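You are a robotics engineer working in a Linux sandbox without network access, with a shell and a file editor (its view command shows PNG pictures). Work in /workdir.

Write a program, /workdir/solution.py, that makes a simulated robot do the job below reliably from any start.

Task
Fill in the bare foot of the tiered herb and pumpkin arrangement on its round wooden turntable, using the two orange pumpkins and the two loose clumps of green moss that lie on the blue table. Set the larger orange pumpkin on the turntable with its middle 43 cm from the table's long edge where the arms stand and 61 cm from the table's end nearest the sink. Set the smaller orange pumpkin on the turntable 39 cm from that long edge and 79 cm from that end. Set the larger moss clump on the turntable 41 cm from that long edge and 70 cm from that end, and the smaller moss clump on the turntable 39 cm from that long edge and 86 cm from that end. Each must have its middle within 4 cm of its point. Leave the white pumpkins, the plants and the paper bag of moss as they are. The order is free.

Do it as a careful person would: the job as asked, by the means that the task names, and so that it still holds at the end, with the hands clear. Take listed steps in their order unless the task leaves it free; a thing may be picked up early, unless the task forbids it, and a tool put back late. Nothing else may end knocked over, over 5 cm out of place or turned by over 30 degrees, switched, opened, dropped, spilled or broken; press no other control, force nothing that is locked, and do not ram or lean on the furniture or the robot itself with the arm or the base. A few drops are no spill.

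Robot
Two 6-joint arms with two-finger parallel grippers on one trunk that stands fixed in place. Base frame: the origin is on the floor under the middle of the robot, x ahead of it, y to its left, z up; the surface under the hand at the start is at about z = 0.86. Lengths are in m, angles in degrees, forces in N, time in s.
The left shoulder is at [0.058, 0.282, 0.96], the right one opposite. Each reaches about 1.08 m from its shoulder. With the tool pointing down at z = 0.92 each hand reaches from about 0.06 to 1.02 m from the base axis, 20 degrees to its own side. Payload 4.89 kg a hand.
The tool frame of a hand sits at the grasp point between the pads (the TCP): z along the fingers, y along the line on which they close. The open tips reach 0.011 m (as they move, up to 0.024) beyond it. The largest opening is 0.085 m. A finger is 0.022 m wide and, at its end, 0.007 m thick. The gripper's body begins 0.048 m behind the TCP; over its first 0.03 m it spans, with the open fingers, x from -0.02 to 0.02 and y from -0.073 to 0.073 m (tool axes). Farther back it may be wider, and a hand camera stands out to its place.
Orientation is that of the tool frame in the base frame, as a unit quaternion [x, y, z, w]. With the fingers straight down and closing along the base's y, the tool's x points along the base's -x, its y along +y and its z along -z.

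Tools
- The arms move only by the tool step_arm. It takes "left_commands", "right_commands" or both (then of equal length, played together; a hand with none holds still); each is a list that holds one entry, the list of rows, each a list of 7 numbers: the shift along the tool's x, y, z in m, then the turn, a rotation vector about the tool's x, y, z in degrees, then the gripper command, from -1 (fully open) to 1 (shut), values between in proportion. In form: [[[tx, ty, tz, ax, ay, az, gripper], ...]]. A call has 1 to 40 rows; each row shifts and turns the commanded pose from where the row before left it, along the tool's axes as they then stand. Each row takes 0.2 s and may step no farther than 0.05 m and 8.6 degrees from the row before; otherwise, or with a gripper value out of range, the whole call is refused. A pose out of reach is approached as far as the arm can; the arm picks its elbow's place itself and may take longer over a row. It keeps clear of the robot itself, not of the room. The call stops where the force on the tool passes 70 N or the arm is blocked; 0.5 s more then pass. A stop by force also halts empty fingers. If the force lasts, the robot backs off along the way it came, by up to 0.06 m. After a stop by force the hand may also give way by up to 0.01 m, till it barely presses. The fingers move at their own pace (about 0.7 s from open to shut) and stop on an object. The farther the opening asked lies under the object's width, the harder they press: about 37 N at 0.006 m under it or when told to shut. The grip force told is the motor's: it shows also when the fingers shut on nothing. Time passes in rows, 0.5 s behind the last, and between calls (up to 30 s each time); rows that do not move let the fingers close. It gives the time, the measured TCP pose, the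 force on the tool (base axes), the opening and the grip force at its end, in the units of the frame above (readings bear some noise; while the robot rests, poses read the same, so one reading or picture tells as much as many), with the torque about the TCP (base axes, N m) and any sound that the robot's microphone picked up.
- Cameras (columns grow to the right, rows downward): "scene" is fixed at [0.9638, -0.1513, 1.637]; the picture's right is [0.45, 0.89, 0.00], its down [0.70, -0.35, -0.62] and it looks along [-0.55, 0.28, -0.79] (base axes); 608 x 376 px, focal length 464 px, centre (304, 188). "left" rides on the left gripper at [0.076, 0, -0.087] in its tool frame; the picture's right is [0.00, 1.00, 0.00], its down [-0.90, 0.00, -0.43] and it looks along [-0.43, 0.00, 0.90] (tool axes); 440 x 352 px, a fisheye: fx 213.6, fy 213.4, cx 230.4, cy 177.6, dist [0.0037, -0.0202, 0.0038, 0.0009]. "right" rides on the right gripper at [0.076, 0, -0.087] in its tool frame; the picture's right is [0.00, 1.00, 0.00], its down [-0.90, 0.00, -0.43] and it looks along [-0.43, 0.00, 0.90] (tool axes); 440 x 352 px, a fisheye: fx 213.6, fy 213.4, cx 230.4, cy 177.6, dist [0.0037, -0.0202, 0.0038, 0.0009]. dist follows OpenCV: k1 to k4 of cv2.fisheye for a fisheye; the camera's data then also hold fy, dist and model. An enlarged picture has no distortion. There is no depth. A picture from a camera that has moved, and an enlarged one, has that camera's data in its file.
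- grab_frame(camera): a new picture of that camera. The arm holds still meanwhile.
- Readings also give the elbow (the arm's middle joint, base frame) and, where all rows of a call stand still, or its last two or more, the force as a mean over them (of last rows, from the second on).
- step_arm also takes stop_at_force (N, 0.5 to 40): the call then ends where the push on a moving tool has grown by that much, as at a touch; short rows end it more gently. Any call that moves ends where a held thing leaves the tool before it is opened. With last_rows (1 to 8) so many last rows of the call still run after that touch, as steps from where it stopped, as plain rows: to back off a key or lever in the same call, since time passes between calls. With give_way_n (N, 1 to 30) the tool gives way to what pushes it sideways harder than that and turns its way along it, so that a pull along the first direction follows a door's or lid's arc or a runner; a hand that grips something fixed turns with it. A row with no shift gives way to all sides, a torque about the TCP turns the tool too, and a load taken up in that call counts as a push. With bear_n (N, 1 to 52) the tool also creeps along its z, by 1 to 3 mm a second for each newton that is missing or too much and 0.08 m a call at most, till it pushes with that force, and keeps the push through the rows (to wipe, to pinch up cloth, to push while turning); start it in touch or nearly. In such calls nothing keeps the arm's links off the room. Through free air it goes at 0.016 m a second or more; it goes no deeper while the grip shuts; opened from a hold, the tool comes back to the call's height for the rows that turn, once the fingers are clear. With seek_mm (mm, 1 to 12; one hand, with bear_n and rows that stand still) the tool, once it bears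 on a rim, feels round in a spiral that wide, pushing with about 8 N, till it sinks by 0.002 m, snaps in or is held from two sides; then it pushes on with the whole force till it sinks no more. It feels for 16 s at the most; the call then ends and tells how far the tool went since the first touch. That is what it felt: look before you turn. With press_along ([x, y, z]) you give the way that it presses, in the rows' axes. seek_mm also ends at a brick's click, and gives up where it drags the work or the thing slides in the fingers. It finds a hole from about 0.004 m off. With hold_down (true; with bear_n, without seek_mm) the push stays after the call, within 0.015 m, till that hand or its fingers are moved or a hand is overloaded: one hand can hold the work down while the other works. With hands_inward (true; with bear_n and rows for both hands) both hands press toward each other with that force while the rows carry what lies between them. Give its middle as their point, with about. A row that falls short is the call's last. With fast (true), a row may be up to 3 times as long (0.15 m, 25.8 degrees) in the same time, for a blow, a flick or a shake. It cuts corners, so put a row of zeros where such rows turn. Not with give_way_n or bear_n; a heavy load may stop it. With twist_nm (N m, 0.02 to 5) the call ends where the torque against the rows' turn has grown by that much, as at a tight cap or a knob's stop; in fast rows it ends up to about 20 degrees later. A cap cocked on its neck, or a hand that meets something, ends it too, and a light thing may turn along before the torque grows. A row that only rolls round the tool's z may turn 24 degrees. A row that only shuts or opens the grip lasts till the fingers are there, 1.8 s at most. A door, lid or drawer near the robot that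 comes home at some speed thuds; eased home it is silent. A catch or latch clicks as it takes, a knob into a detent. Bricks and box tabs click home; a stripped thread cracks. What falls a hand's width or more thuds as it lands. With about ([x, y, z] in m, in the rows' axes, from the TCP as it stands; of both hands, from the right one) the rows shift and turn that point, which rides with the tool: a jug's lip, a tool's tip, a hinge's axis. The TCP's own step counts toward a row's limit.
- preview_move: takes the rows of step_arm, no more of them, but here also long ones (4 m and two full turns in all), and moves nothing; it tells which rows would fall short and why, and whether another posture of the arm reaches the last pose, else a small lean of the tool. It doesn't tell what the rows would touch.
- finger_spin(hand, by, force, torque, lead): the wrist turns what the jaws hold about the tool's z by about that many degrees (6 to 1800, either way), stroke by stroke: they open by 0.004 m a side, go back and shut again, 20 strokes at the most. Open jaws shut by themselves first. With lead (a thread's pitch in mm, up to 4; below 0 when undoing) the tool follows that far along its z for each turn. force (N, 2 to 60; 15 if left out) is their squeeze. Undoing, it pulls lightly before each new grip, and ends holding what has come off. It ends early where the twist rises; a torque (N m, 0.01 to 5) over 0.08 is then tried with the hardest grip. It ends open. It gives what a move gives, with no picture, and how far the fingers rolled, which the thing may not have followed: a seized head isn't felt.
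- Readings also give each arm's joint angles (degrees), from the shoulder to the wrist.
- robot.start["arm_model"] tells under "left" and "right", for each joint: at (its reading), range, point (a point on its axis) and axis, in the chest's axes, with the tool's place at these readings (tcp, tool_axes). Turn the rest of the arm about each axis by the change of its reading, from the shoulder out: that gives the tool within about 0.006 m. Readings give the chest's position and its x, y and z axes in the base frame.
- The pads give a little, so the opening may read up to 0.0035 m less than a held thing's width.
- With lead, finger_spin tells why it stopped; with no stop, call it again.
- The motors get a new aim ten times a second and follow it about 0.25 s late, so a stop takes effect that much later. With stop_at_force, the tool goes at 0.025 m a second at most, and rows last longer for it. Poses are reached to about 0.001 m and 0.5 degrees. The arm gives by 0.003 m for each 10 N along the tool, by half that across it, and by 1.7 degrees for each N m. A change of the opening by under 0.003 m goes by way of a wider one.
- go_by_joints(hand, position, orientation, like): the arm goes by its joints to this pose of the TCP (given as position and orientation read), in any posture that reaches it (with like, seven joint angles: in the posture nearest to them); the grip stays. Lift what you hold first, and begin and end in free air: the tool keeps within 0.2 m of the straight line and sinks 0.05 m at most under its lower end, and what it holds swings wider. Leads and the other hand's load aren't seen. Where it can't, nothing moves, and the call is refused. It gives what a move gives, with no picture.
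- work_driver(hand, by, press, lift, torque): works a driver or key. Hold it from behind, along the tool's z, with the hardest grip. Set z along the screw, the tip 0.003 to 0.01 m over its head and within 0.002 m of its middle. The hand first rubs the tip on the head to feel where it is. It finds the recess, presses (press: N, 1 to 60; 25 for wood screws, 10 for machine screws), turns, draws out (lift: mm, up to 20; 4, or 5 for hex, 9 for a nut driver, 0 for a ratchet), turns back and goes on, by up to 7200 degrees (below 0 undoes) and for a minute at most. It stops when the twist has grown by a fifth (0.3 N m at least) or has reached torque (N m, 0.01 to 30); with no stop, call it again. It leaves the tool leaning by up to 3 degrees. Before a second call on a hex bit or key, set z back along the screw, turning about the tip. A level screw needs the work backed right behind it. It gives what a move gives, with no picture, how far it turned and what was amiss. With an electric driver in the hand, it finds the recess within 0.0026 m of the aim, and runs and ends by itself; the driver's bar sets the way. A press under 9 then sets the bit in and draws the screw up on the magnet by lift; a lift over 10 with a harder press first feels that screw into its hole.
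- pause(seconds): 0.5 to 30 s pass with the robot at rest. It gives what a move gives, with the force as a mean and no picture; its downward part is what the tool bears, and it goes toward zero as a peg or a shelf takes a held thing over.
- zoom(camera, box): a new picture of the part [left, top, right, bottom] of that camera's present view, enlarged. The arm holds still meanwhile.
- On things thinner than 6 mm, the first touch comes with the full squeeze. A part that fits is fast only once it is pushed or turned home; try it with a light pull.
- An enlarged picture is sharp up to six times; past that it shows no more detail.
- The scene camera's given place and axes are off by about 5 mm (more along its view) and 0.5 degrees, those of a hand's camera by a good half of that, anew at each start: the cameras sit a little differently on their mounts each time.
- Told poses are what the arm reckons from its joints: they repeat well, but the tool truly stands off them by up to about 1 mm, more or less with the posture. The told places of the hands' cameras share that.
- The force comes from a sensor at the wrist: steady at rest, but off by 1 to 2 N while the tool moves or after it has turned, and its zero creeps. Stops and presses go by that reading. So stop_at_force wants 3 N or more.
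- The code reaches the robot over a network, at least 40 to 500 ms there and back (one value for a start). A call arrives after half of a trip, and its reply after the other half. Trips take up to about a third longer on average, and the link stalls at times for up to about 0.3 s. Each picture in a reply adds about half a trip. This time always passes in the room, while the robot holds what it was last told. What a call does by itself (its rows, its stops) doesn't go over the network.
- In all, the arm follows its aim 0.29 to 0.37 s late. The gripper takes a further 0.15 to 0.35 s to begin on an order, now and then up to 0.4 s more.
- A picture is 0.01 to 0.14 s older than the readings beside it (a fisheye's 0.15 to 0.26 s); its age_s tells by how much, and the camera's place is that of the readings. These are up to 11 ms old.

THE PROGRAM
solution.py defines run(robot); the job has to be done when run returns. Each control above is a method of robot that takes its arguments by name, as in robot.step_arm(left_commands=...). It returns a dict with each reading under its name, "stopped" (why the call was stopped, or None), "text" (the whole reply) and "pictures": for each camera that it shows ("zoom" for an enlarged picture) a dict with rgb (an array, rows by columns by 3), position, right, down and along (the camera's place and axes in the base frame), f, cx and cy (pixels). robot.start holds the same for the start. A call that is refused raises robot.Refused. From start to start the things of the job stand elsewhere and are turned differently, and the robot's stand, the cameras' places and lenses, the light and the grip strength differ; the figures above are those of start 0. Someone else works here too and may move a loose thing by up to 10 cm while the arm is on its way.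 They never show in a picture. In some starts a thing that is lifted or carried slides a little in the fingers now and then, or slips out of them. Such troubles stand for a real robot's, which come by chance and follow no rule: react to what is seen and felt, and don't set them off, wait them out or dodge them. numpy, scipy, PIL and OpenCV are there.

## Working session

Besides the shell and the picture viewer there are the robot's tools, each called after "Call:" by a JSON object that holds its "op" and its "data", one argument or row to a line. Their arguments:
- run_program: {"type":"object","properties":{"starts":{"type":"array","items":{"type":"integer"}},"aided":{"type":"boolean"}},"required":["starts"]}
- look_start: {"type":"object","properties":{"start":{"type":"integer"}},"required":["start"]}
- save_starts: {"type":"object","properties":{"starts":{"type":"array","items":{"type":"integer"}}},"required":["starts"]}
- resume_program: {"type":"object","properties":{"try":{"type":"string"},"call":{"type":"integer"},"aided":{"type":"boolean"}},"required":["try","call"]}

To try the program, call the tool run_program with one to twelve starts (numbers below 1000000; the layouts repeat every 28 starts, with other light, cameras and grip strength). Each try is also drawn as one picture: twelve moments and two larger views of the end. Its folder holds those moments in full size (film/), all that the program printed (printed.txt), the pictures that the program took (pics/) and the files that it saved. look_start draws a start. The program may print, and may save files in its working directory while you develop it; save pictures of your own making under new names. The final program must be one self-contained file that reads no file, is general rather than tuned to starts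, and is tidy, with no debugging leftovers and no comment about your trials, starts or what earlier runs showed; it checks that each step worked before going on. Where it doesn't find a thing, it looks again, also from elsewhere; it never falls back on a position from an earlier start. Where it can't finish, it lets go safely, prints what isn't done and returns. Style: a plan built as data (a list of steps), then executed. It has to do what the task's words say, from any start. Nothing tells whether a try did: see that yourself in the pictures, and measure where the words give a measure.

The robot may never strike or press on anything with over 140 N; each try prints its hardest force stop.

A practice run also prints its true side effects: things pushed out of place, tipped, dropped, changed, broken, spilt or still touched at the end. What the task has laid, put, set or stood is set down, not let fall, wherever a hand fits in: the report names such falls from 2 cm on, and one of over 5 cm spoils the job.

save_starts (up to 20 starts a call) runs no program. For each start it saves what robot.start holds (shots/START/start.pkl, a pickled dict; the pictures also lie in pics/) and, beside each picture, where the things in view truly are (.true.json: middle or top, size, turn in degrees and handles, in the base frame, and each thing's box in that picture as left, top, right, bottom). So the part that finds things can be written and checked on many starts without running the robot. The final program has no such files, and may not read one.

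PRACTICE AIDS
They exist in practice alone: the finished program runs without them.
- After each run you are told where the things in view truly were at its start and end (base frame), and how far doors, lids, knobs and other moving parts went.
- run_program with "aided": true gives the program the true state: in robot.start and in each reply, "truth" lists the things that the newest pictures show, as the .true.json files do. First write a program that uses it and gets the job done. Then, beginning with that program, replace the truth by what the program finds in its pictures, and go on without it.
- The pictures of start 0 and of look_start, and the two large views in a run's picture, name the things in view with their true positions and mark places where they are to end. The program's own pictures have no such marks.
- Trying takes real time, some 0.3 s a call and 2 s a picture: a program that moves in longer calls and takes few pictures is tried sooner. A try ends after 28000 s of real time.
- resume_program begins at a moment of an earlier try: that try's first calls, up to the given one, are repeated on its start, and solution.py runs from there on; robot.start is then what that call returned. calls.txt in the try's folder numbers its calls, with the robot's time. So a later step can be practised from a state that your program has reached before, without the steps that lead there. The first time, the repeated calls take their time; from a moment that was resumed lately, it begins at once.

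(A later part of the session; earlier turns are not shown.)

Call:
{"op": "run_program", "data": {
  "starts": [0],
  "aided": true
}}

```text
start 0: the program ran to its end; ended at 106 s after 95 calls; force stops 0; side effects: none; picture: runs/005_start0/film.png
truly, at the start (base frame, m): mini pumpkin middle [0.454, -0.044, 0.891], turned 176.0 degrees; turntable front top [0.675, 0.12, 0.91], turned -90.0 degrees; mini pumpkin middle [0.403, 0.204, 0.888], turned -115.0 degrees; moss clump middle [0.569, -0.21, 0.874]; moss clump middle [0.479, 0.4, 0.87]; wire vine sprig middle [0.776, 0.247, 0.962], turned to 0.0 degrees (shut 0.0, open 80.0); wire vine sprig middle [0.813, 0.261, 1.029], turned to 0.0 degrees (shut 0.0, open 80.0); sage sprig middle [0.836, 0.314, 1.16], turned to -0.1 degrees (shut 0.0, open 80.0); wire vine sprig middle [0.791, 0.163, 1.017], turned to 0.0 degrees (shut 0.0, open 80.0); wire vine sprig middle [0.822, 0.264, 1.032], turned to 0.0 degrees (shut 0.0, open 80.0); wire vine sprig middle [0.827, 0.259, 1.028], turned to -0.0 degrees (shut 0.0, open 80.0); mini pumpkin middle [0.66, -0.34, 0.893], turned -27.0 degrees; wire vine sprig middle [0.849, 0.246, 1.124], turned to 0.0 degrees (shut 0.0, open 80.0); wire vine sprig middle [0.823, 0.169, 1.062], turned to 0.0 degrees (shut 0.0, open 80.0); wire vine sprig middle [0.824, 0.272, 1.01], turned to 0.0 degrees (shut 0.0, open 80.0); sage sprig middle [0.85, 0.301, 1.212], turned to -0.1 degrees (shut 0.0, open 80.0)
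truly, at the end (base frame, m): mini pumpkin middle [0.694, -0.001, 0.941], turned 178.0 degrees; turntable front top [0.675, 0.12, 0.91], turned -90.0 degrees; mini pumpkin middle [0.655, 0.18, 0.938], turned -120.0 degrees; moss clump middle [0.676, 0.089, 0.924]; moss clump middle [0.657, 0.249, 0.92]; mini pumpkin middle [0.611, -0.51, 0.893], turned -166.0 degrees; mini pumpkin middle [0.66, -0.34, 0.893], turned -27.0 degrees; nursery pot middle [0.733, 0.467, 0.906], turned -178.0 degrees; mini pumpkin middle [0.73, -0.459, 0.892], turned -125.0 degrees; ball of twine middle [0.63, 0.67, 0.895], turned -90.0 degrees; wire vine sprig middle [0.776, 0.247, 0.961], turned to 0.0 degrees (shut 0.0, open 80.0); wire vine sprig middle [0.813, 0.261, 1.029], turned to 0.0 degrees (shut 0.0, open 80.0); sage sprig middle [0.836, 0.314, 1.16], turned to -0.0 degrees (shut 0.0, open 80.0); wire vine sprig middle [0.822, 0.264, 1.032], turned to 0.0 degrees (shut 0.0, open 80.0); wire vine sprig middle [0.825, 0.291, 0.995], turned to 0.0 degrees (shut 0.0, open 80.0); wire vine sprig middle [0.824, 0.272, 1.01], turned to 0.0 degrees (shut 0.0, open 80.0)
truly, parts that move: wire vine sprig turns from 0 (shut) to 80 (open) degrees: 0 at the start, 0 to 0 on the way, 0 at the end; wire vine sprig turns from 0 (shut) to 80 (open) degrees: 0 at the start, 0 to 0 on the way, 0 at the end; sage sprig turns from 0 (shut) to 80 (open) degrees: -0.1 at the start, -0.1 to -0.1 on the way, -0.1 at the end; wire vine sprig turns from 0 (shut) to 80 (open) degrees: 0 at the start, 0 to 0 on the way, 0 at the end; wire vine sprig turns from 0 (shut) to 80 (open) degrees: 0 at the start, 0 to 0 on the way, 0 at the end; wire vine sprig turns from 0 (shut) to 80 (open) degrees: -0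 at the start, -0 to -0 on the way, 0 at the end; wire vine sprig turns from 0 (shut) to 80 (open) degrees: 0 at the start, 0 to 0 on the way, -0 at the end; wire vine sprig turns from 0 (shut) to 80 (open) degrees: 0 at the start, 0 to 0 on the way, 0 at the end
, 'tilt': 0, 'foot_top_z': [0.86, 0.917]}
move left [0.403 0.204 0.97 ] -> [0.403, 0.2042, 0.969] F [-0.4, -0.2, -1.8] w 0.0727 33.0 t 95.3 None []
   truth {'name': 'mini pumpkin', 'centre': [0.403, 0.204, 0.969], 'size': [0.072, 0.072, 0.057], 'yaw': -120.0, 'tilt': 1, 'foot_top_z': [0.94, 0.998]}
move left [0.655 0.18  0.97 ] -> [0.6558, 0.1796, 0.9706] F [-1.0, 0.0, -1.8] w 0.0727 32.8 t 97.5 None []
   truth {'name': 'mini pumpkin', 'centre': [0.656, 0.18, 0.97], 'size': [0.072, 0.072, 0.057], 'yaw': -120.0, 'tilt': 1, 'foot_top_z': [0.941, 0.999]}
move left [0.655 0.18  0.92 ] -> [0.655, 0.18, 0.9383] F [0.3, 0.9, 1.8] w 0.0727 32.7 t 100.0 stopped in row 9 (left hand): the force on the tool changed by as much as was asked; the commanded pose now lies on the row's line, as far along as the tool got []
time_s: 100.0
left_position: [0.655, 0.18, 0.9383]
left_orientation: [0.0, 1.0, 0.0, -0.002]
left_wrist_force: [0.3, 0.9, 1.8]
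left_ft_torque: [-0.13, 0.05, 0.01]
left_width: 0.0727
left_grasp_force: 32.7
left_joint angles: [9.9, 24.1, 0.0, 91.2, 115.1, 90.0, 9.9]
left_elbow: [0.23, 0.3831, 1.3479]
right_position: [0.422, -0.4204, 1.1013]
right_orientation: [-0.001, 1.0, 0.0, -0.003]
right_wrist_force: [0.4, -0.4, 0.2]
right_ft_torque: [0.07, 0.06, -0.02]
right_width: 0.0853
right_grasp_force: 0.0
right_joint angles: [-21.7, -21.2, 0.0, 113.0, 91.4, 90.2, -21.8]
right_elbow: [-0.0801, -0.3568, 1.3559]
left joints allow a turn about the tool's z of: [180.0, -160.0]
chest position: [0.0001, 0.0001, 0.9599]
chest axes: [[1.0, 0.0, 0.0], [0.0, 1.0, 0.0], [0.0, 0.0, 1.0]]
stopped in row 9 (left hand): the force on the tool changed by as much as was asked; the commanded pose now lies on the row's line, as far along as the tool got
   truth {'name': 'mini pumpkin', 'centre': [0.655, 0.18, 0.939], 'size': [0.072, 0.072, 0.057], 'yaw': -120.0, 'tilt': 1, 'foot_top_z': [0.91, 0.968]}
grip left -1 [0.655, 0.18, 0.9383] F [0.8, 0.1, 0.4] w 0.0853 0.1 t 101.5 None
   truth {'name': 'mini pumpkin', 'centre': [0.655, 0.18, 0.938], 'size': [0.072, 0.072, 0.057], 'yaw': -120.0, 'tilt': 0, 'foot_top_z': [0.91, 0.967]}
move left [0.655 0.18  1.03 ] -> [0.6539, 0.1797, 1.03] F [-0.3, 0.1, 0.4] w 0.0853 0.1 t 103.0 None []
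   truth {'name': 'mini pumpkin', 'centre': [0.655, 0.18, 0.938], 'size': [0.072, 0.072, 0.057], 'yaw': -120.0, 'tilt': 0, 'foot_top_z': [0.91, 0.967]}
move left [0.42 0.42 1.1 ] -> [0.4199, 0.4193, 1.0992] F [0.2, 0.2, -0.5] w 0.0853 0.0 t 105.7 None []
```

```bash
cd /workdir; grep -E "^(move|grip|   truth|=====)" runs/005_start0/printed.txt | sed -e "s/'name': //; s/the force on the tool changed.*got/FORCE/" | cut -c1-230
```

```text
move right [ 0.42 -0.42  1.15] -> [0.4198, -0.4202, 1.1497] F [0.0, 0.2, -0.4] w 0.0853 0.1 t 2.3 None []
move left [0.42 0.42 1.15] -> [0.4201, 0.4195, 1.1505] F [0.1, 0.3, -0.4] w 0.0853 0.0 t 2.3 None []
===== right moss clump
move right [ 0.609 -0.21   1.   ] -> [0.6087, -0.2105, 0.999] F [0.1, -0.2, -0.3] w 0.0853 0.0 t 5.0 None []
   truth {'moss clump', 'centre': [0.569, -0.21, 0.874], 'corners': [[0.592, -0.207, 0.871], [0.569, -0.182, 0.876], [0.548, -0.213, 0.876], [0.568, -0.234, 0.873]], 'top_z': 0.888}
move right [ 0.569 -0.21   0.95 ] -> [0.5698, -0.2101, 0.9503] F [0.6, -0.2, 0.3] w 0.0853 0.1 t 6.2 None []
   truth {'moss clump', 'centre': [0.569, -0.21, 0.874], 'corners': [[0.592, -0.207, 0.871], [0.569, -0.182, 0.876], [0.548, -0.213, 0.876], [0.568, -0.234, 0.873]], 'top_z': 0.888}
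move right [ 0.569 -0.21   0.94 ] -> [0.568, -0.2106, 0.9397] F [0.6, 0.0, 0.4] w 0.0853 0.0 t 7.3 None []
move right [ 0.569 -0.21   0.886] -> [0.5692, -0.2102, 0.8858] F [0.1, 0.1, 0.2] w 0.0853 0.2 t 10.2 None []
   truth {'moss clump', 'centre': [0.569, -0.21, 0.874], 'corners': [[0.592, -0.207, 0.871], [0.569, -0.182, 0.876], [0.548, -0.213, 0.876], [0.568, -0.234, 0.873]], 'top_z': 0.888}
grip right -0.17647058823529416 [0.5692, -0.2102, 0.8858] F [0.0, 0.1, -0.1] w 0.0505 0.2 t 12.6 None
grip right 0.05882352941176472 [0.5692, -0.2102, 0.8859] F [0.0, -0.1, 0.2] w 0.0393 0.7 t 14.1 None
grip right 0.19999999999999996 [0.5692, -0.2102, 0.886] F [0.0, 0.1, 0.4] w 0.0315 2.1 t 15.2 None
grip right 0.3411764705882353 [0.5692, -0.2102, 0.8861] F [-0.2, 0.0, 0.3] w 0.0265 2.8 t 16.5 None
grip right 0.48235294117647065 [0.5692, -0.2103, 0.8863] F [-0.1, 0.0, 0.2] w 0.0208 4.3 t 17.6 None
grip right 0.6235294117647059 [0.5695, -0.2098, 0.8857] F [0.4, -0.1, 0.3] w 0.0173 5.9 t 19.8 None
grip right 0.7647058823529411 [0.5694, -0.2098, 0.8862] F [0.2, -0.1, 0.8] w 0.012 15.2 t 21.9 None
   truth {'moss clump', 'centre': [0.57, -0.21, 0.874], 'corners': [[0.588, -0.202, 0.874], [0.55, -0.204, 0.874], [0.547, -0.212, 0.877], [0.593, -0.215, 0.872]], 'top_z': 0.889}
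move right [ 0.569 -0.21   0.97 ] -> [0.5683, -0.2104, 0.9699] F [-0.2, 0.3, 0.0] w 0.012 14.5 t 23.3 None []
   truth {'moss clump', 'centre': [0.569, -0.21, 0.957], 'corners': [[0.588, -0.202, 0.958], [0.549, -0.204, 0.956], [0.547, -0.213, 0.958], [0.592, -0.216, 0.955]], 'top_z': 0.972}
move right [0.675 0.09  0.97 ] -> [0.6749, 0.0898, 0.9694] F [-0.3, -0.4, -0.2] w 0.012 15.5 t 25.7 None []
   truth {'moss clump', 'centre': [0.676, 0.09, 0.956], 'corners': [[0.694, 0.098, 0.957], [0.656, 0.096, 0.955], [0.653, 0.087, 0.957], [0.699, 0.084, 0.954]], 'top_z': 0.971}
move right [0.675 0.09  0.92 ] -> [0.6753, 0.0896, 0.9349] F [0.0, 0.8, 1.3] w 0.012 15.0 t 28.4 stopped in row 10 (right hand): FORCE []
   truth {'moss clump', 'centre': [0.677, 0.089, 0.923], 'corners': [[0.699, 0.084, 0.922], [0.695, 0.098, 0.923], [0.656, 0.096, 0.923], [0.654, 0.087, 0.926]], 'top_z': 0.939}
grip right -0.45 [0.6752, 0.0896, 0.9346] F [-0.1, 0.8, -0.2] w 0.062 0.0 t 30.2 None
   truth {'moss clump', 'centre': [0.676, 0.089, 0.924], 'corners': [[0.699, 0.091, 0.921], [0.677, 0.117, 0.926], [0.655, 0.086, 0.926], [0.674, 0.064, 0.923]], 'top_z': 0.938}
move right [0.675 0.09  1.03 ] -> [0.6752, 0.0898, 1.0296] F [0.0, 0.4, -1.2] w 0.062 0.1 t 31.6 None []
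   truth {'moss clump', 'centre': [0.676, 0.089, 0.924], 'corners': [[0.699, 0.091, 0.921], [0.677, 0.117, 0.926], [0.655, 0.086, 0.926], [0.674, 0.064, 0.923]], 'top_z': 0.938}
move right [ 0.42 -0.42  1.1 ] -> [0.4193, -0.4202, 1.0995] F [0.2, 1.1, 0.0] w 0.0848 0.1 t 35.4 None []
===== left moss clump
move left [0.519 0.4   1.   ] -> [0.5183, 0.4001, 1.0001] F [-0.6, 0.5, 0.5] w 0.0853 0.1 t 37.1 None []
   truth {'moss clump', 'centre': [0.479, 0.4, 0.87], 'corners': [[0.494, 0.399, 0.872], [0.476, 0.419, 0.863], [0.465, 0.401, 0.875], [0.48, 0.382, 0.866]], 'top_z': 0.882}
move left [0.479 0.4   0.95 ] -> [0.4794, 0.4009, 0.95] F [-0.8, 0.1, -0.6] w 0.0853 0.1 t 38.3 None []
   truth {'moss clump', 'centre': [0.479, 0.4, 0.87], 'corners': [[0.494, 0.399, 0.872], [0.476, 0.419, 0.863], [0.465, 0.401, 0.875], [0.48, 0.382, 0.866]], 'top_z': 0.882}
move left [0.479 0.4   0.94 ] -> [0.4791, 0.3991, 0.94] F [-0.3, 1.1, 0.1] w 0.0853 0.0 t 39.3 None []
move left [0.479 0.4   0.886] -> [0.479, 0.4002, 0.8862] F [-0.1, -0.6, -0.4] w 0.0853 0.0 t 42.2 None []
   truth {'moss clump', 'centre': [0.479, 0.4, 0.87], 'corners': [[0.494, 0.399, 0.872], [0.476, 0.419, 0.863], [0.465, 0.401, 0.875], [0.48, 0.382, 0.866]], 'top_z': 0.882}
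grip left -0.17647058823529416 [0.479, 0.4001, 0.8863] F [0.0, -0.7, -0.5] w 0.0505 0.1 t 43.6 None
grip left 0.05882352941176472 [0.479, 0.4001, 0.8863] F [0.3, -0.9, -0.4] w 0.0405 0.0 t 44.9 None
grip left 0.19999999999999996 [0.479, 0.4001, 0.8863] F [0.2, -1.2, -0.6] w 0.0345 0.1 t 46.0 None
grip left 0.3411764705882353 [0.479, 0.4001, 0.8863] F [0.4, -1.1, -0.2] w 0.0245 1.0 t 47.3 None
grip left 0.48235294117647065 [0.479, 0.4001, 0.8863] F [0.4, -1.2, -0.3] w 0.0208 0.5 t 48.6 None
grip left 0.6235294117647059 [0.479, 0.4002, 0.8863] F [0.7, -0.8, 0.1] w 0.0135 2.9 t 49.7 None
grip left 0.7647058823529411 [0.479, 0.4002, 0.8864] F [0.6, -0.6, 0.3] w 0.0092 6.9 t 51.0 None
   truth {'moss clump', 'centre': [0.48, 0.4, 0.87], 'corners': [[0.495, 0.403, 0.87], [0.464, 0.404, 0.869], [0.465, 0.397, 0.864], [0.494, 0.394, 0.875]], 'top_z': 0.883}
move left [0.479 0.4   0.97 ] -> [0.4789, 0.3998, 0.9697] F [-0.5, -0.4, -0.8] w 0.0092 6.6 t 52.4 None []
   truth {'moss clump', 'centre': [0.479, 0.4, 0.954], 'corners': [[0.495, 0.403, 0.953], [0.464, 0.403, 0.952], [0.465, 0.397, 0.948], [0.493, 0.394, 0.958]], 'top_z': 0.966}
move left [0.655 0.25  0.97 ] -> [0.6554, 0.2501, 0.9697] F [-0.7, -0.3, -0.9] w 0.0092 6.9 t 54.6 None []
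   truth {'moss clump', 'centre': [0.656, 0.25, 0.954], 'corners': [[0.671, 0.253, 0.953], [0.64, 0.253, 0.952], [0.642, 0.247, 0.948], [0.67, 0.244, 0.958]], 'top_z': 0.966}
move left [0.655 0.25  0.92 ] -> [0.6559, 0.2499, 0.9347] F [0.5, 0.2, 1.8] w 0.0092 6.5 t 57.1 stopped in row 9 (left hand): FORCE []
   truth {'moss clump', 'centre': [0.656, 0.25, 0.919], 'corners': [[0.672, 0.253, 0.919], [0.641, 0.253, 0.918], [0.642, 0.247, 0.914], [0.67, 0.243, 0.923]], 'top_z': 0.932}
grip left -0.45 [0.6555, 0.25, 0.934] F [0.8, 0.0, -0.3] w 0.0625 0.1 t 58.7 None
   truth {'moss clump', 'centre': [0.658, 0.249, 0.92], 'corners': [[0.671, 0.238, 0.923], [0.662, 0.265, 0.92], [0.644, 0.257, 0.915], [0.651, 0.233, 0.921]], 'top_z': 0.931}
move left [0.655 0.25  1.03 ] -> [0.6544, 0.2504, 1.0309] F [0.3, 0.2, -0.5] w 0.0625 0.1 t 60.1 None []
   truth {'moss clump', 'centre': [0.658, 0.249, 0.92], 'corners': [[0.671, 0.238, 0.923], [0.662, 0.265, 0.92], [0.644, 0.257, 0.915], [0.651, 0.233, 0.921]], 'top_z': 0.931}
move left [0.42 0.42 1.1 ] -> [0.42, 0.4194, 1.0993] F [1.0, 0.3, -0.4] w 0.0853 0.1 t 62.5 None []
===== right mini pumpkin
move right [ 0.494 -0.044  1.   ] -> [0.494, -0.0447, 0.9994] F [0.0, 0.1, -0.6] w 0.0848 0.0 t 65.3 None []
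   truth {'mini pumpkin', 'centre': [0.454, -0.044, 0.891], 'size': [0.071, 0.072, 0.062], 'yaw': 176.0, 'tilt': 0, 'foot_top_z': [0.86, 0.922]}
move right [ 0.454 -0.044  0.95 ] -> [0.4539, -0.0439, 0.9501] F [0.5, 0.4, -0.2] w 0.0848 0.0 t 66.5 None []
   truth {'mini pumpkin', 'centre': [0.454, -0.044, 0.891], 'size': [0.071, 0.072, 0.062], 'yaw': 176.0, 'tilt': 0, 'foot_top_z': [0.86, 0.922]}
move right [ 0.454 -0.044  0.94 ] -> [0.454, -0.0438, 0.9406] F [-0.3, 0.4, 0.0] w 0.0848 0.1 t 67.5 None []
move right [ 0.454 -0.044  0.887] -> [0.4543, -0.0438, 0.8866] F [0.1, -0.3, 0.6] w 0.0848 0.0 t 70.3 None []
   truth {'mini pumpkin', 'centre': [0.454, -0.044, 0.891], 'size': [0.071, 0.072, 0.062], 'yaw': 176.0, 'tilt': 0, 'foot_top_z': [0.86, 0.922]}
grip right 1.0 [0.4542, -0.0438, 0.8869] F [0.1, -0.8, 0.4] w 0.0725 36.9 t 72.6 None
   truth {'mini pumpkin', 'centre': [0.454, -0.044, 0.891], 'size': [0.071, 0.072, 0.062], 'yaw': 176.0, 'tilt': 0, 'foot_top_z': [0.86, 0.922]}
move right [ 0.454 -0.044  0.97 ] -> [0.4538, -0.0441, 0.9697] F [0.4, 0.0, -1.5] w 0.0725 37.2 t 74.0 None []
   truth {'mini pumpkin', 'centre': [0.454, -0.045, 0.974], 'size': [0.071, 0.072, 0.062], 'yaw': 176.0, 'tilt': 1, 'foot_top_z': [0.942, 1.005]}
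move right [0.695 0.    0.97 ] -> [0.6952, -0.0004, 0.9706] F [-0.9, 0.4, -1.6] w 0.072 34.2 t 76.2 None []
   truth {'mini pumpkin', 'centre': [0.694, -0.001, 0.973], 'size': [0.071, 0.072, 0.062], 'yaw': 179.0, 'tilt': 1, 'foot_top_z': [0.941, 1.005]}
move right [0.695 0.    0.92 ] -> [0.6953, -0.0004, 0.938] F [0.3, -0.3, 1.4] w 0.072 34.2 t 78.7 stopped in row 9 (right hand): FORCE []
   truth {'mini pumpkin', 'centre': [0.694, -0.001, 0.941], 'size': [0.071, 0.072, 0.062], 'yaw': 179.0, 'tilt': 1, 'foot_top_z': [0.909, 0.973]}
grip right -1 [0.6953, -0.0003, 0.938] F [0.1, -0.2, 0.8] w 0.0853 0.2 t 80.1 None
   truth {'mini pumpkin', 'centre': [0.694, -0.001, 0.941], 'size': [0.071, 0.072, 0.062], 'yaw': 178.0, 'tilt': 0, 'foot_top_z': [0.91, 0.972]}
move right [0.695 0.    1.03 ] -> [0.6946, -0.0001, 1.03] F [0.2, -0.4, -0.3] w 0.0853 0.0 t 81.5 None []
   truth {'mini pumpkin', 'centre': [0.694, -0.001, 0.941], 'size': [0.071, 0.072, 0.062], 'yaw': 178.0, 'tilt': 0, 'foot_top_z': [0.91, 0.972]}
move right [ 0.42 -0.42  1.1 ] -> [0.4216, -0.4205, 1.101] F [-0.3, 0.2, 0.0] w 0.0853 0.0 t 84.9 None []
===== left mini pumpkin
move left [0.443 0.204 1.   ] -> [0.4428, 0.2041, 1.0] F [0.8, 0.2, -0.3] w 0.0853 0.0 t 86.8 None []
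   truth {'mini pumpkin', 'centre': [0.403, 0.204, 0.888], 'size': [0.072, 0.072, 0.057], 'yaw': -115.0, 'tilt': 0, 'foot_top_z': [0.86, 0.917]}
move left [0.403 0.204 0.95 ] -> [0.4026, 0.2044, 0.9498] F [0.8, -0.2, 0.6] w 0.0853 0.1 t 88.0 None []
   truth {'mini pumpkin', 'centre': [0.403, 0.204, 0.888], 'size': [0.072, 0.072, 0.057], 'yaw': -115.0, 'tilt': 0, 'foot_top_z': [0.86, 0.917]}
move left [0.403 0.204 0.94 ] -> [0.4036, 0.2029, 0.94] F [1.5, 0.3, 0.7] w 0.0853 0.1 t 89.0 None []
move left [0.403 0.204 0.887] -> [0.4031, 0.2041, 0.8868] F [-0.2, 0.3, -0.6] w 0.0853 0.0 t 91.8 None []
   truth {'mini pumpkin', 'centre': [0.403, 0.204, 0.888], 'size': [0.072, 0.072, 0.057], 'yaw': -115.0, 'tilt': 0, 'foot_top_z': [0.86, 0.917]}
grip left 1.0 [0.4031, 0.2039, 0.8878] F [-0.1, 0.5, 1.6] w 0.074 36.9 t 93.9 None
   truth {'mini pumpkin', 'centre': [0.403, 0.204, 0.888], 'size': [0.072, 0.072, 0.057], 'yaw': -115.0, 'tilt': 0, 'foot_top_z': [0.86, 0.917]}
move left [0.403 0.204 0.97 ] -> [0.403, 0.2042, 0.969] F [-0.4, -0.2, -1.8] w 0.0727 33.0 t 95.3 None []
   truth {'mini pumpkin', 'centre': [0.403, 0.204, 0.969], 'size': [0.072, 0.072, 0.057], 'yaw': -120.0, 'tilt': 1, 'foot_top_z': [0.94, 0.998]}
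move left [0.655 0.18  0.97 ] -> [0.6558, 0.1796, 0.9706] F [-1.0, 0.0, -1.8] w 0.0727 32.8 t 97.5 None []
   truth {'mini pumpkin', 'centre': [0.656, 0.18, 0.97], 'size': [0.072, 0.072, 0.057], 'yaw': -120.0, 'tilt': 1, 'foot_top_z': [0.941, 0.999]}
move left [0.655 0.18  0.92 ] -> [0.655, 0.18, 0.9383] F [0.3, 0.9, 1.8] w 0.0727 32.7 t 100.0 stopped in row 9 (left hand): FORCE []
   truth {'mini pumpkin', 'centre': [0.655, 0.18, 0.939], 'size': [0.072, 0.072, 0.057], 'yaw': -120.0, 'tilt': 1, 'foot_top_z': [0.91, 0.968]}
grip left -1 [0.655, 0.18, 0.9383] F [0.8, 0.1, 0.4] w 0.0853 0.1 t 101.5 None
   truth {'mini pumpkin', 'centre': [0.655, 0.18, 0.938], 'size': [0.072, 0.072, 0.057], 'yaw': -120.0, 'tilt': 0, 'foot_top_z': [0.91, 0.967]}
move left [0.655 0.18  1.03 ] -> [0.6539, 0.1797, 1.03] F [-0.3, 0.1, 0.4] w 0.0853 0.1 t 103.0 None []
   truth {'mini pumpkin', 'centre': [0.655, 0.18, 0.938], 'size': [0.072, 0.072, 0.057], 'yaw': -120.0, 'tilt': 0, 'foot_top_z': [0.91, 0.967]}
move left [0.42 0.42 1.1 ] -> [0.4199, 0.4193, 1.0992] F [0.2, 0.2, -0.5] w 0.0853 0.0 t 105.7 None []
```

View /workdir/runs/005_start0/film.png

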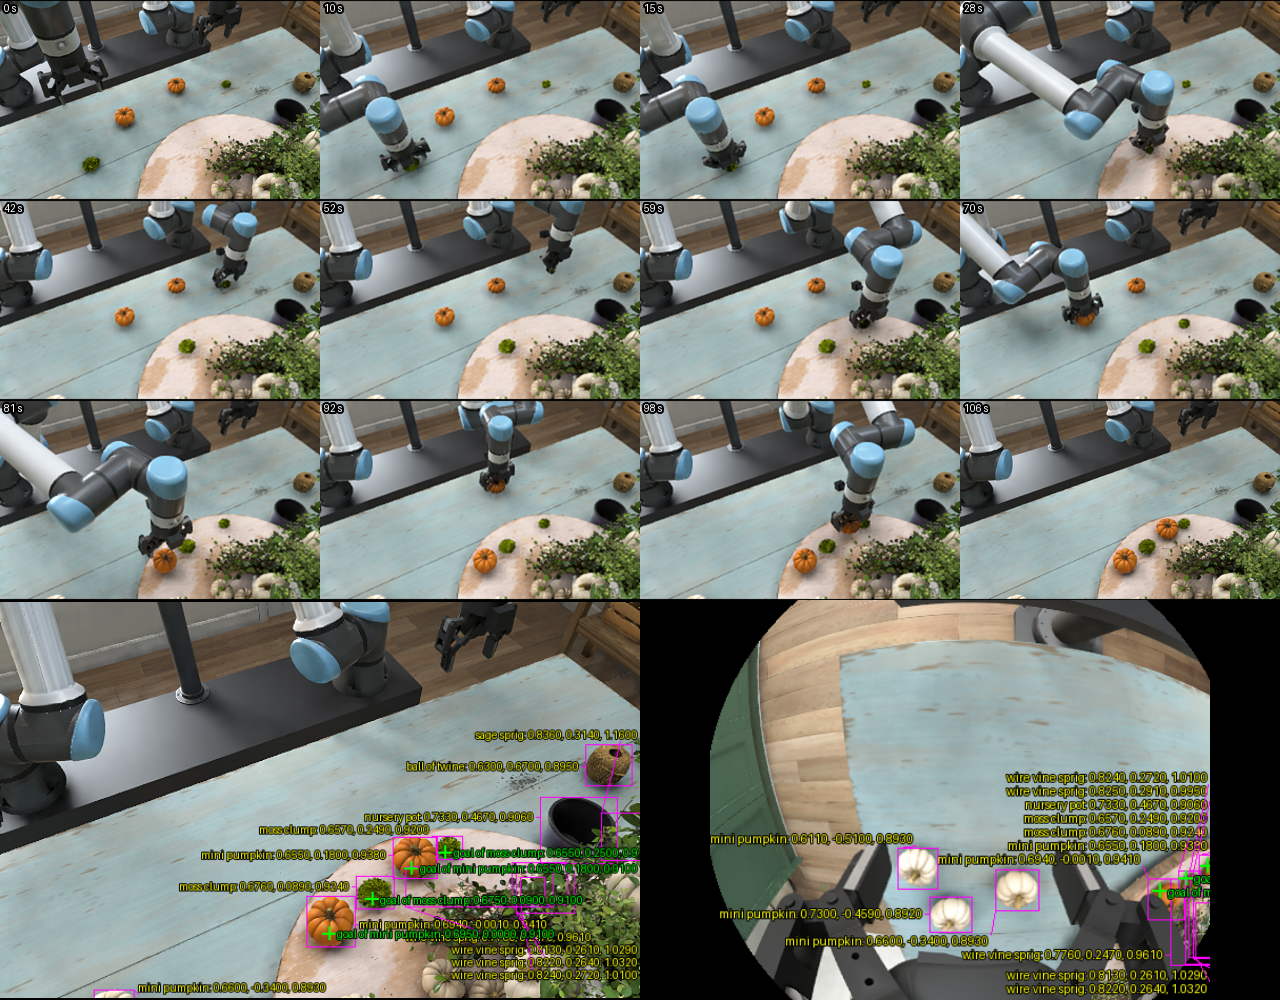

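Call:
{"op": "save_starts", "data": {
  "starts": [40,41,42,43,44,45,46,47,48,49,50,51,52,53,54,55,56,57,58,59]
}}

```text
shots/40: start.pkl, pics/000_scene.true.json, pics/000_right.true.json, pics/000_left.true.json
shots/41: start.pkl, pics/000_scene.true.json, pics/000_right.true.json, pics/000_left.true.json
shots/42: start.pkl, pics/000_scene.true.json, pics/000_right.true.json, pics/000_left.true.json
shots/43: start.pkl, pics/000_scene.true.json, pics/000_right.true.json, pics/000_left.true.json
shots/44: start.pkl, pics/000_scene.true.json, pics/000_right.true.json, pics/000_left.true.json
shots/45: start.pkl, pics/000_scene.true.json, pics/000_right.true.json, pics/000_left.true.json
shots/46: start.pkl, pics/000_scene.true.json, pics/000_right.true.json, pics/000_left.true.json
shots/47: start.pkl, pics/000_scene.true.json, pics/000_right.true.json, pics/000_left.true.json
shots/48: start.pkl, pics/000_scene.true.json, pics/000_right.true.json, pics/000_left.true.json
shots/49: start.pkl, pics/000_scene.true.json, pics/000_right.true.json, pics/000_left.true.json
shots/50: start.pkl, pics/000_scene.true.json, pics/000_right.true.json, pics/000_left.true.json
shots/51: start.pkl, pics/000_scene.true.json, pics/000_right.true.json, pics/000_left.true.json
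shots/52: start.pkl, pics/000_scene.true.json, pics/000_right.true.json, pics/000_left.true.json
shots/53: start.pkl, pics/000_scene.true.json, pics/000_right.true.json, pics/000_left.true.json
shots/54: start.pkl, pics/000_scene.true.json, pics/000_right.true.json, pics/000_left.true.json
shots/55: start.pkl, pics/000_scene.true.json, pics/000_right.true.json, pics/000_left.true.json
shots/56: start.pkl, pics/000_scene.true.json, pics/000_right.true.json, pics/000_left.true.json
shots/57: start.pkl, pics/000_scene.true.json, pics/000_right.true.json, pics/000_left.true.json
shots/58: start.pkl, pics/000_scene.true.json, pics/000_right.true.json, pics/000_left.true.json
shots/59: start.pkl, pics/000_scene.true.json, pics/000_right.true.json, pics/000_left.true.json
```

Call:
{"op": "save_starts", "data": {
  "starts": [60,61,62,63,64,65,66,67,68,69,70,71,72,73,74,75,76,77,78,79]
}}

```text
shots/60: start.pkl, pics/000_scene.true.json, pics/000_right.true.json, pics/000_left.true.json
shots/61: start.pkl, pics/000_scene.true.json, pics/000_right.true.json, pics/000_left.true.json
shots/62: start.pkl, pics/000_scene.true.json, pics/000_right.true.json, pics/000_left.true.json
shots/63: start.pkl, pics/000_scene.true.json, pics/000_right.true.json, pics/000_left.true.json
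shots/64: start.pkl, pics/000_scene.true.json, pics/000_right.true.json, pics/000_left.true.json
shots/65: start.pkl, pics/000_scene.true.json, pics/000_right.true.json, pics/000_left.true.json
shots/66: start.pkl, pics/000_scene.true.json, pics/000_right.true.json, pics/000_left.true.json
shots/67: start.pkl, pics/000_scene.true.json, pics/000_right.true.json, pics/000_left.true.json
shots/68: start.pkl, pics/000_scene.true.json, pics/000_right.true.json, pics/000_left.true.json
shots/69: start.pkl, pics/000_scene.true.json, pics/000_right.true.json, pics/000_left.true.json
shots/70: start.pkl, pics/000_scene.true.json, pics/000_right.true.json, pics/000_left.true.json
shots/71: start.pkl, pics/000_scene.true.json, pics/000_right.true.json, pics/000_left.true.json
shots/72: start.pkl, pics/000_scene.true.json, pics/000_right.true.json, pics/000_left.true.json
shots/73: start.pkl, pics/000_scene.true.json, pics/000_right.true.json, pics/000_left.true.json
shots/74: start.pkl, pics/000_scene.true.json, pics/000_right.true.json, pics/000_left.true.json
shots/75: start.pkl, pics/000_scene.true.json, pics/000_right.true.json, pics/000_left.true.json
shots/76: start.pkl, pics/000_scene.true.json, pics/000_right.true.json, pics/000_left.true.json
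shots/77: start.pkl, pics/000_scene.true.json, pics/000_right.true.json, pics/000_left.true.json
shots/78: start.pkl, pics/000_scene.true.json, pics/000_right.true.json, pics/000_left.true.json
shots/79: start.pkl, pics/000_scene.true.json, pics/000_right.true.json, pics/000_left.true.json
```

Call:
{"op": "save_starts", "data": {
  "starts": [80,81,82,83,84,85,86,87,88,89,90,91,92,93,94,95,96,97,98,99]
}}

```text
shots/80: start.pkl, pics/000_scene.true.json, pics/000_right.true.json, pics/000_left.true.json
shots/81: start.pkl, pics/000_scene.true.json, pics/000_right.true.json, pics/000_left.true.json
shots/82: start.pkl, pics/000_scene.true.json, pics/000_right.true.json, pics/000_left.true.json
shots/83: start.pkl, pics/000_scene.true.json, pics/000_right.true.json, pics/000_left.true.json
shots/84: start.pkl, pics/000_scene.true.json, pics/000_right.true.json, pics/000_left.true.json
shots/85: start.pkl, pics/000_scene.true.json, pics/000_right.true.json, pics/000_left.true.json
shots/86: start.pkl, pics/000_scene.true.json, pics/000_right.true.json, pics/000_left.true.json
shots/87: start.pkl, pics/000_scene.true.json, pics/000_right.true.json, pics/000_left.true.json
shots/88: start.pkl, pics/000_scene.true.json, pics/000_right.true.json, pics/000_left.true.json
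shots/89: start.pkl, pics/000_scene.true.json, pics/000_right.true.json, pics/000_left.true.json
shots/90: start.pkl, pics/000_scene.true.json, pics/000_right.true.json, pics/000_left.true.json
shots/91: start.pkl, pics/000_scene.true.json, pics/000_right.true.json, pics/000_left.true.json
shots/92: start.pkl, pics/000_scene.true.json, pics/000_right.true.json, pics/000_left.true.json
shots/93: start.pkl, pics/000_scene.true.json, pics/000_right.true.json, pics/000_left.true.json
shots/94: start.pkl, pics/000_scene.true.json, pics/000_right.true.json, pics/000_left.true.json
shots/95: start.pkl, pics/000_scene.true.json, pics/000_right.true.json, pics/000_left.true.json
shots/96: start.pkl, pics/000_scene.true.json, pics/000_right.true.json, pics/000_left.true.json
shots/97: start.pkl, pics/000_scene.true.json, pics/000_right.true.json, pics/000_left.true.json
shots/98: start.pkl, pics/000_scene.true.json, pics/000_right.true.json, pics/000_left.true.json
shots/99: start.pkl, pics/000_scene.true.json, pics/000_right.true.json, pics/000_left.true.json
```

```bash
cd /workdir; python3 -c "
from PIL import Image
import glob
fs=sorted(glob.glob('runs/005_start0/pics/*_right.png')+glob.glob('runs/005_start0/pics/*_left.png'))[4:]
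print(len(fs))
fs=[fs[i] for i in (0,1,2,3,4,5,8,9, 18,19,20,22,25,26,28,35)]
S=Image.new('RGB',(440*4,352*4))
for i,f in enumerate(fs): S.paste(Image.open(f),((i%4)*440,(i//4)*352))
S.save('v.png')"
```

```text
36
```

View /workdir/v.png

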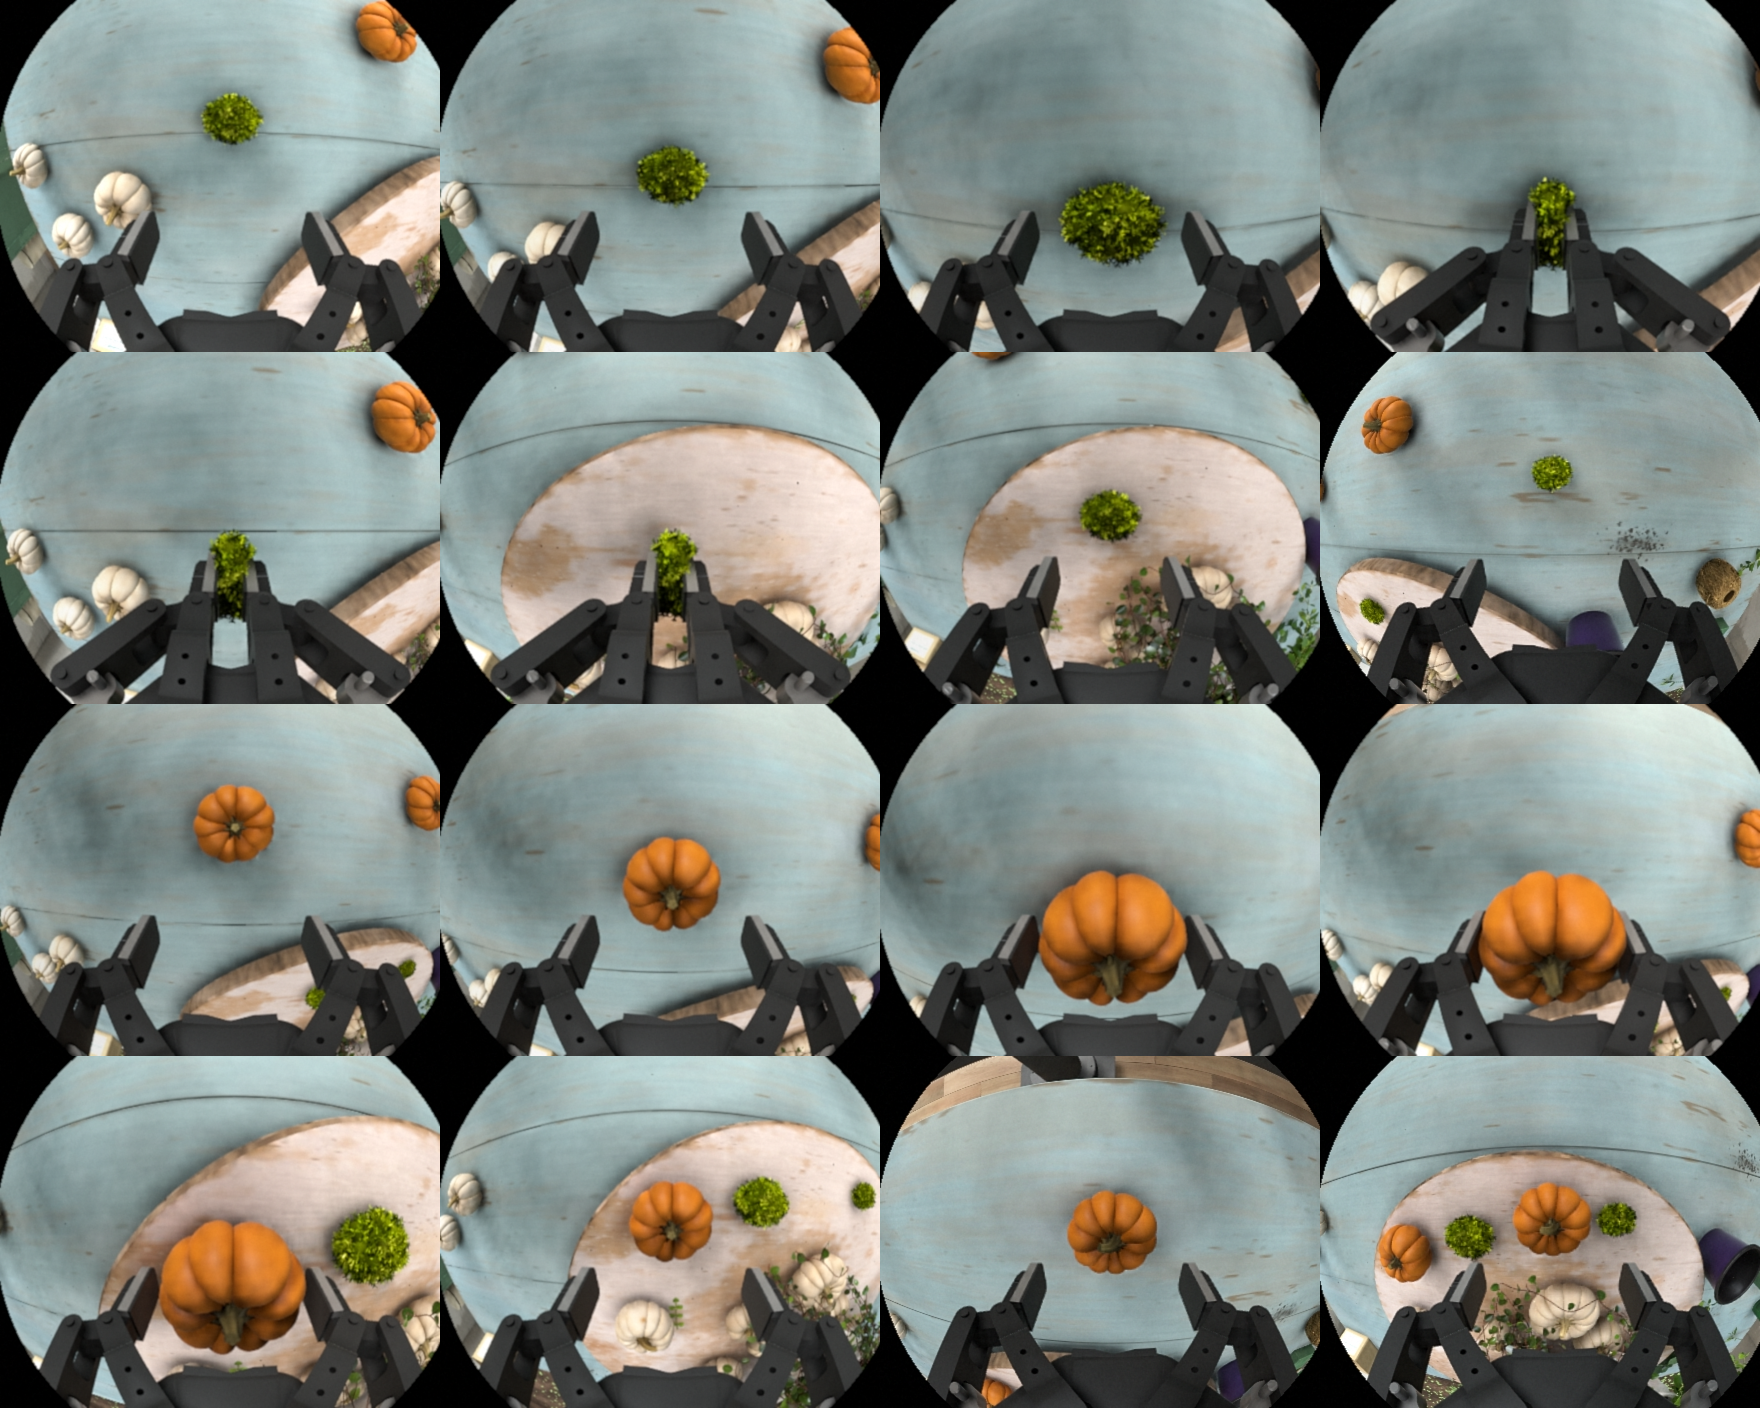

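```bash
cd /workdir; cat > dev/data.py <<'E'
import json,pickle,numpy as np,glob
def load(s):
    st=pickle.load(open(f'/workdir/shots/{s}/start.pkl','rb'))
    things={}
    for c in ['scene','left','right']:
        for t in json.load(open(f'/workdir/shots/{s}/pics/000_{c}.true.json'))['things']:
            if 'sprig' in t['name']: continue
            things[(t['name'],tuple(t.get('centre',t.get('top'))))]=t
    T={}
    for (n,c),t in things.items():
        if n=='turntable front': T['corner']=np.array(c[:2])-[0.41,0.73]
        if n=='moss clump': T['M' if t['top_z']>0.885 else 'm']=np.array(c)
        if n=='mini pumpkin' and c[2]<0.9 and t['size']==[0.071,0.072,0.062]: T['P']=np.array(c)
        if n=='mini pumpkin' and c[2]<0.9 and t['size']==[0.072,0.072,0.057]: T['p']=np.array(c)
    return st,T
E
cat > dev/view.py <<'E'
import numpy as np, cv2
class View:
    def __init__(s,p):
        s.rgb=np.asarray(p['rgb']); s.origin=np.array(p['position'],float)
        s.axes=np.array([p['right'],p['down'],p['along']],float)
        s.focal=np.array([p['f'],p.get('fy',p['f'])]); s.centre=np.array([p['cx'],p['cy']])
        s.dist=np.array(p['dist']) if p.get('model')=='fisheye' else None
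    def bend(s,t): return t*(1+sum(k*t**(2*i+2) for i,k in enumerate(s.dist)))
    def project(s,P):
        q=(np.asarray(P,float)-s.origin)@s.axes.T
        r=np.maximum(np.hypot(q[...,0],q[...,1]),1e-9); t=np.arctan2(r,q[...,2])
        rad=np.tan(np.minimum(t,1.5)) if s.dist is None else s.bend(np.minimum(t,1.5))
        return q[...,:2]*(rad/r)[...,None]*s.focal+s.centre
E
cat > dev/col.py <<'E'
import sys; sys.path.insert(0,'dev')
from data import *; from view import *
import colorsys
res={}
for s in range(100):
    st,T=load(s)
    for c,p in st['pictures'].items():
        v=View(p); H,W=v.rgb.shape[:2]
        def samp(P):
            uv=np.round(v.project(P)).astype(int); ok=(uv[:,0]>=0)&(uv[:,0]<W)&(uv[:,1]>=0)&(uv[:,1]<(H if c=='scene' else 205))
            x=v.rgb[uv[ok,1],uv[ok,0]].astype(float); return x[x.max(1)>30]
        g=np.stack(np.meshgrid(np.linspace(0.03,0.28,20),np.linspace(0.3,1.1,50)),-1).reshape(-1,2)+T['corner']
        tb=samp(np.c_[g,np.full(len(g),0.86)]); ref=np.median(tb,0)
        d=np.stack(np.meshgrid(np.linspace(-1,1,9),np.linspace(-1,1,9)),-1).reshape(-1,2)
        groups={'table':tb}
        for k in 'PpMm':
            if k in T: groups[k]=samp(T[k]+np.c_[d*(0.02 if k in 'Pp' else 0.008),np.zeros(81)])
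        groups['deck']=samp(np.c_[d*[0.02,0.1]+T['corner']+[0.39,0.75],np.full(81,0.91)])
        groups['patch']=samp(np.c_[d*0.012+T['corner']+[0.43,0.59],np.full(81,0.91)])
        if c=='right':
            groups['floorE']=samp(np.c_[d*[0.15,0.005]+T['corner']+[0.2,-0.02],np.full(81,0.86)])
            groups['floorN']=samp(np.c_[d*[0.005,0.2]+T['corner']+[-0.015,0.22],np.full(81,0.86)])
        for k,x in groups.items():
            if len(x)<30: continue
            m=np.median(x,0); w=m/ref*[0.88,1.0,1.02] 
            h,sa,va=colorsys.rgb_to_hsv(*w); h0,s0,v0=colorsys.rgb_to_hsv(*m)
            res.setdefault((c!='scene',k),[]).append([((h*360+60)%360-60),sa,va,((h0*360+60)%360-60),s0,v0,np.log(m[2]/m[0]),np.log(m[2]/m[0])-np.log(ref[2]/ref[0])])
np.set_printoptions(precision=2,suppress=True,linewidth=200)
for k,x in sorted(res.items()):
    x=np.array(x); print(k,len(x),' | '.join(' '.join('%.2f'%a for a in np.percentile(x[:,i],[1,50,99])) for i in range(8)))
E
python3 dev/col.py
```

```text
(False, 'M') 100 66.00 69.36 71.53 | 0.86 0.96 1.00 | 0.35 0.47 0.66 | 60.64 66.85 70.39 | 0.86 0.96 1.00 | 54.49 75.50 122.11 | nan -3.18 -1.84 | nan -3.29 -1.97
(False, 'P') 100 26.87 28.77 31.49 | 0.75 0.80 0.84 | 0.75 0.93 1.04 | 25.03 26.90 30.04 | 0.75 0.81 0.86 | 115.47 159.00 204.01 | -1.98 -1.67 -1.39 | -1.98 -1.77 -1.54
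(False, 'deck') 100 -41.34 10.72 269.14 | 0.01 0.05 0.08 | 1.16 1.29 1.40 | -45.15 8.79 220.44 | 0.02 0.09 0.20 | 176.92 218.00 255.00 | -0.22 -0.09 0.01 | -0.23 -0.20 -0.11
(False, 'm') 100 68.18 71.74 106.67 | 0.14 0.96 1.00 | 0.32 0.43 0.89 | 63.16 69.24 93.65 | 0.16 0.96 1.00 | 51.00 73.00 144.22 | nan -3.10 -0.08 | nan -3.17 -0.18
(False, 'p') 100 26.77 28.29 31.03 | 0.72 0.78 0.83 | 0.78 0.95 1.11 | 24.55 26.87 29.15 | 0.73 0.79 0.85 | 125.44 161.50 210.02 | -1.88 -1.58 -1.30 | -1.90 -1.67 -1.40
(False, 'patch') 100 27.26 29.35 40.35 | 0.18 0.26 0.29 | 1.14 1.22 1.36 | 20.74 25.08 32.10 | 0.20 0.29 0.37 | 166.93 207.50 254.01 | -0.47 -0.34 -0.22 | -0.49 -0.44 -0.35
(False, 'table') 100 188.57 188.57 188.57 | 0.14 0.14 0.14 | 1.02 1.02 1.02 | 63.96 186.91 207.08 | 0.03 0.09 0.19 | 131.99 164.50 206.50 | -0.04 0.09 0.21 | 0.00 0.00 0.00
(True, 'M') 190 66.02 68.87 70.77 | 0.91 0.97 1.00 | 0.39 0.52 0.69 | 59.54 66.04 71.62 | 0.91 0.97 1.00 | 53.67 87.00 125.66 | nan -3.36 -2.30 | nan -3.44 -2.41
(True, 'P') 190 26.76 28.65 31.54 | 0.75 0.80 0.83 | 0.82 0.99 1.18 | 23.71 26.94 30.38 | 0.75 0.81 0.86 | 125.78 176.50 242.33 | -1.95 -1.66 -1.38 | -1.91 -1.75 -1.53
(True, 'deck') 90 -23.49 12.37 211.35 | 0.01 0.05 0.10 | 1.13 1.25 1.37 | -34.76 12.68 290.44 | 0.00 0.10 0.21 | 172.45 215.50 255.00 | -0.23 -0.11 0.02 | -0.23 -0.20 -0.05
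(True, 'floorE') 99 28.89 78.91 124.02 | 0.08 0.25 0.39 | 0.25 0.52 1.30 | 23.11 63.33 120.00 | 0.07 0.27 0.46 | 35.98 87.00 217.42 | -0.62 -0.26 0.00 | -0.64 -0.34 -0.14
(True, 'floorN') 65 18.84 31.99 103.63 | 0.05 0.31 0.40 | 0.23 0.92 1.48 | 7.40 27.95 54.31 | 0.07 0.34 0.50 | 38.64 162.00 253.08 | -0.69 -0.42 -0.07 | -0.65 -0.52 -0.17
(True, 'm') 166 68.69 70.44 73.61 | 0.83 0.96 1.00 | 0.33 0.49 0.64 | 63.21 67.62 73.51 | 0.83 0.96 1.00 | 55.83 80.50 129.40 | nan -3.20 -1.70 | nan -3.32 -1.81
(True, 'p') 181 26.64 28.21 30.96 | 0.75 0.79 0.83 | 0.86 0.96 1.11 | 23.87 26.49 29.87 | 0.75 0.80 0.84 | 130.80 170.00 240.40 | -1.86 -1.62 -1.38 | -1.92 -1.71 -1.55
(True, 'patch') 51 27.17 29.70 69.45 | 0.15 0.27 0.31 | 1.10 1.20 1.38 | 21.34 25.19 48.31 | 0.18 0.32 0.39 | 169.50 210.00 255.00 | -0.49 -0.38 -0.19 | -0.51 -0.46 -0.28
(True, 'table') 200 188.57 188.57 188.57 | 0.14 0.14 0.14 | 1.02 1.02 1.02 | 51.29 187.06 208.56 | 0.02 0.09 0.21 | 128.46 170.00 233.01 | -0.05 0.09 0.24 | 0.00 0.00 0.00/workdir/dev/col.py:27: RuntimeWarning: divide by zero encountered in log
  res.setdefault((c!='scene',k),[]).append([((h*360+60)%360-60),sa,va,((h0*360+60)%360-60),s0,v0,np.log(m[2]/m[0]),np.log(m[2]/m[0])-np.log(ref[2]/ref[0])])
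numpy/lib/_function_base_impl.py:4671: RuntimeWarning: invalid value encountered in subtract
  diff_b_a = subtract(b, a)
```

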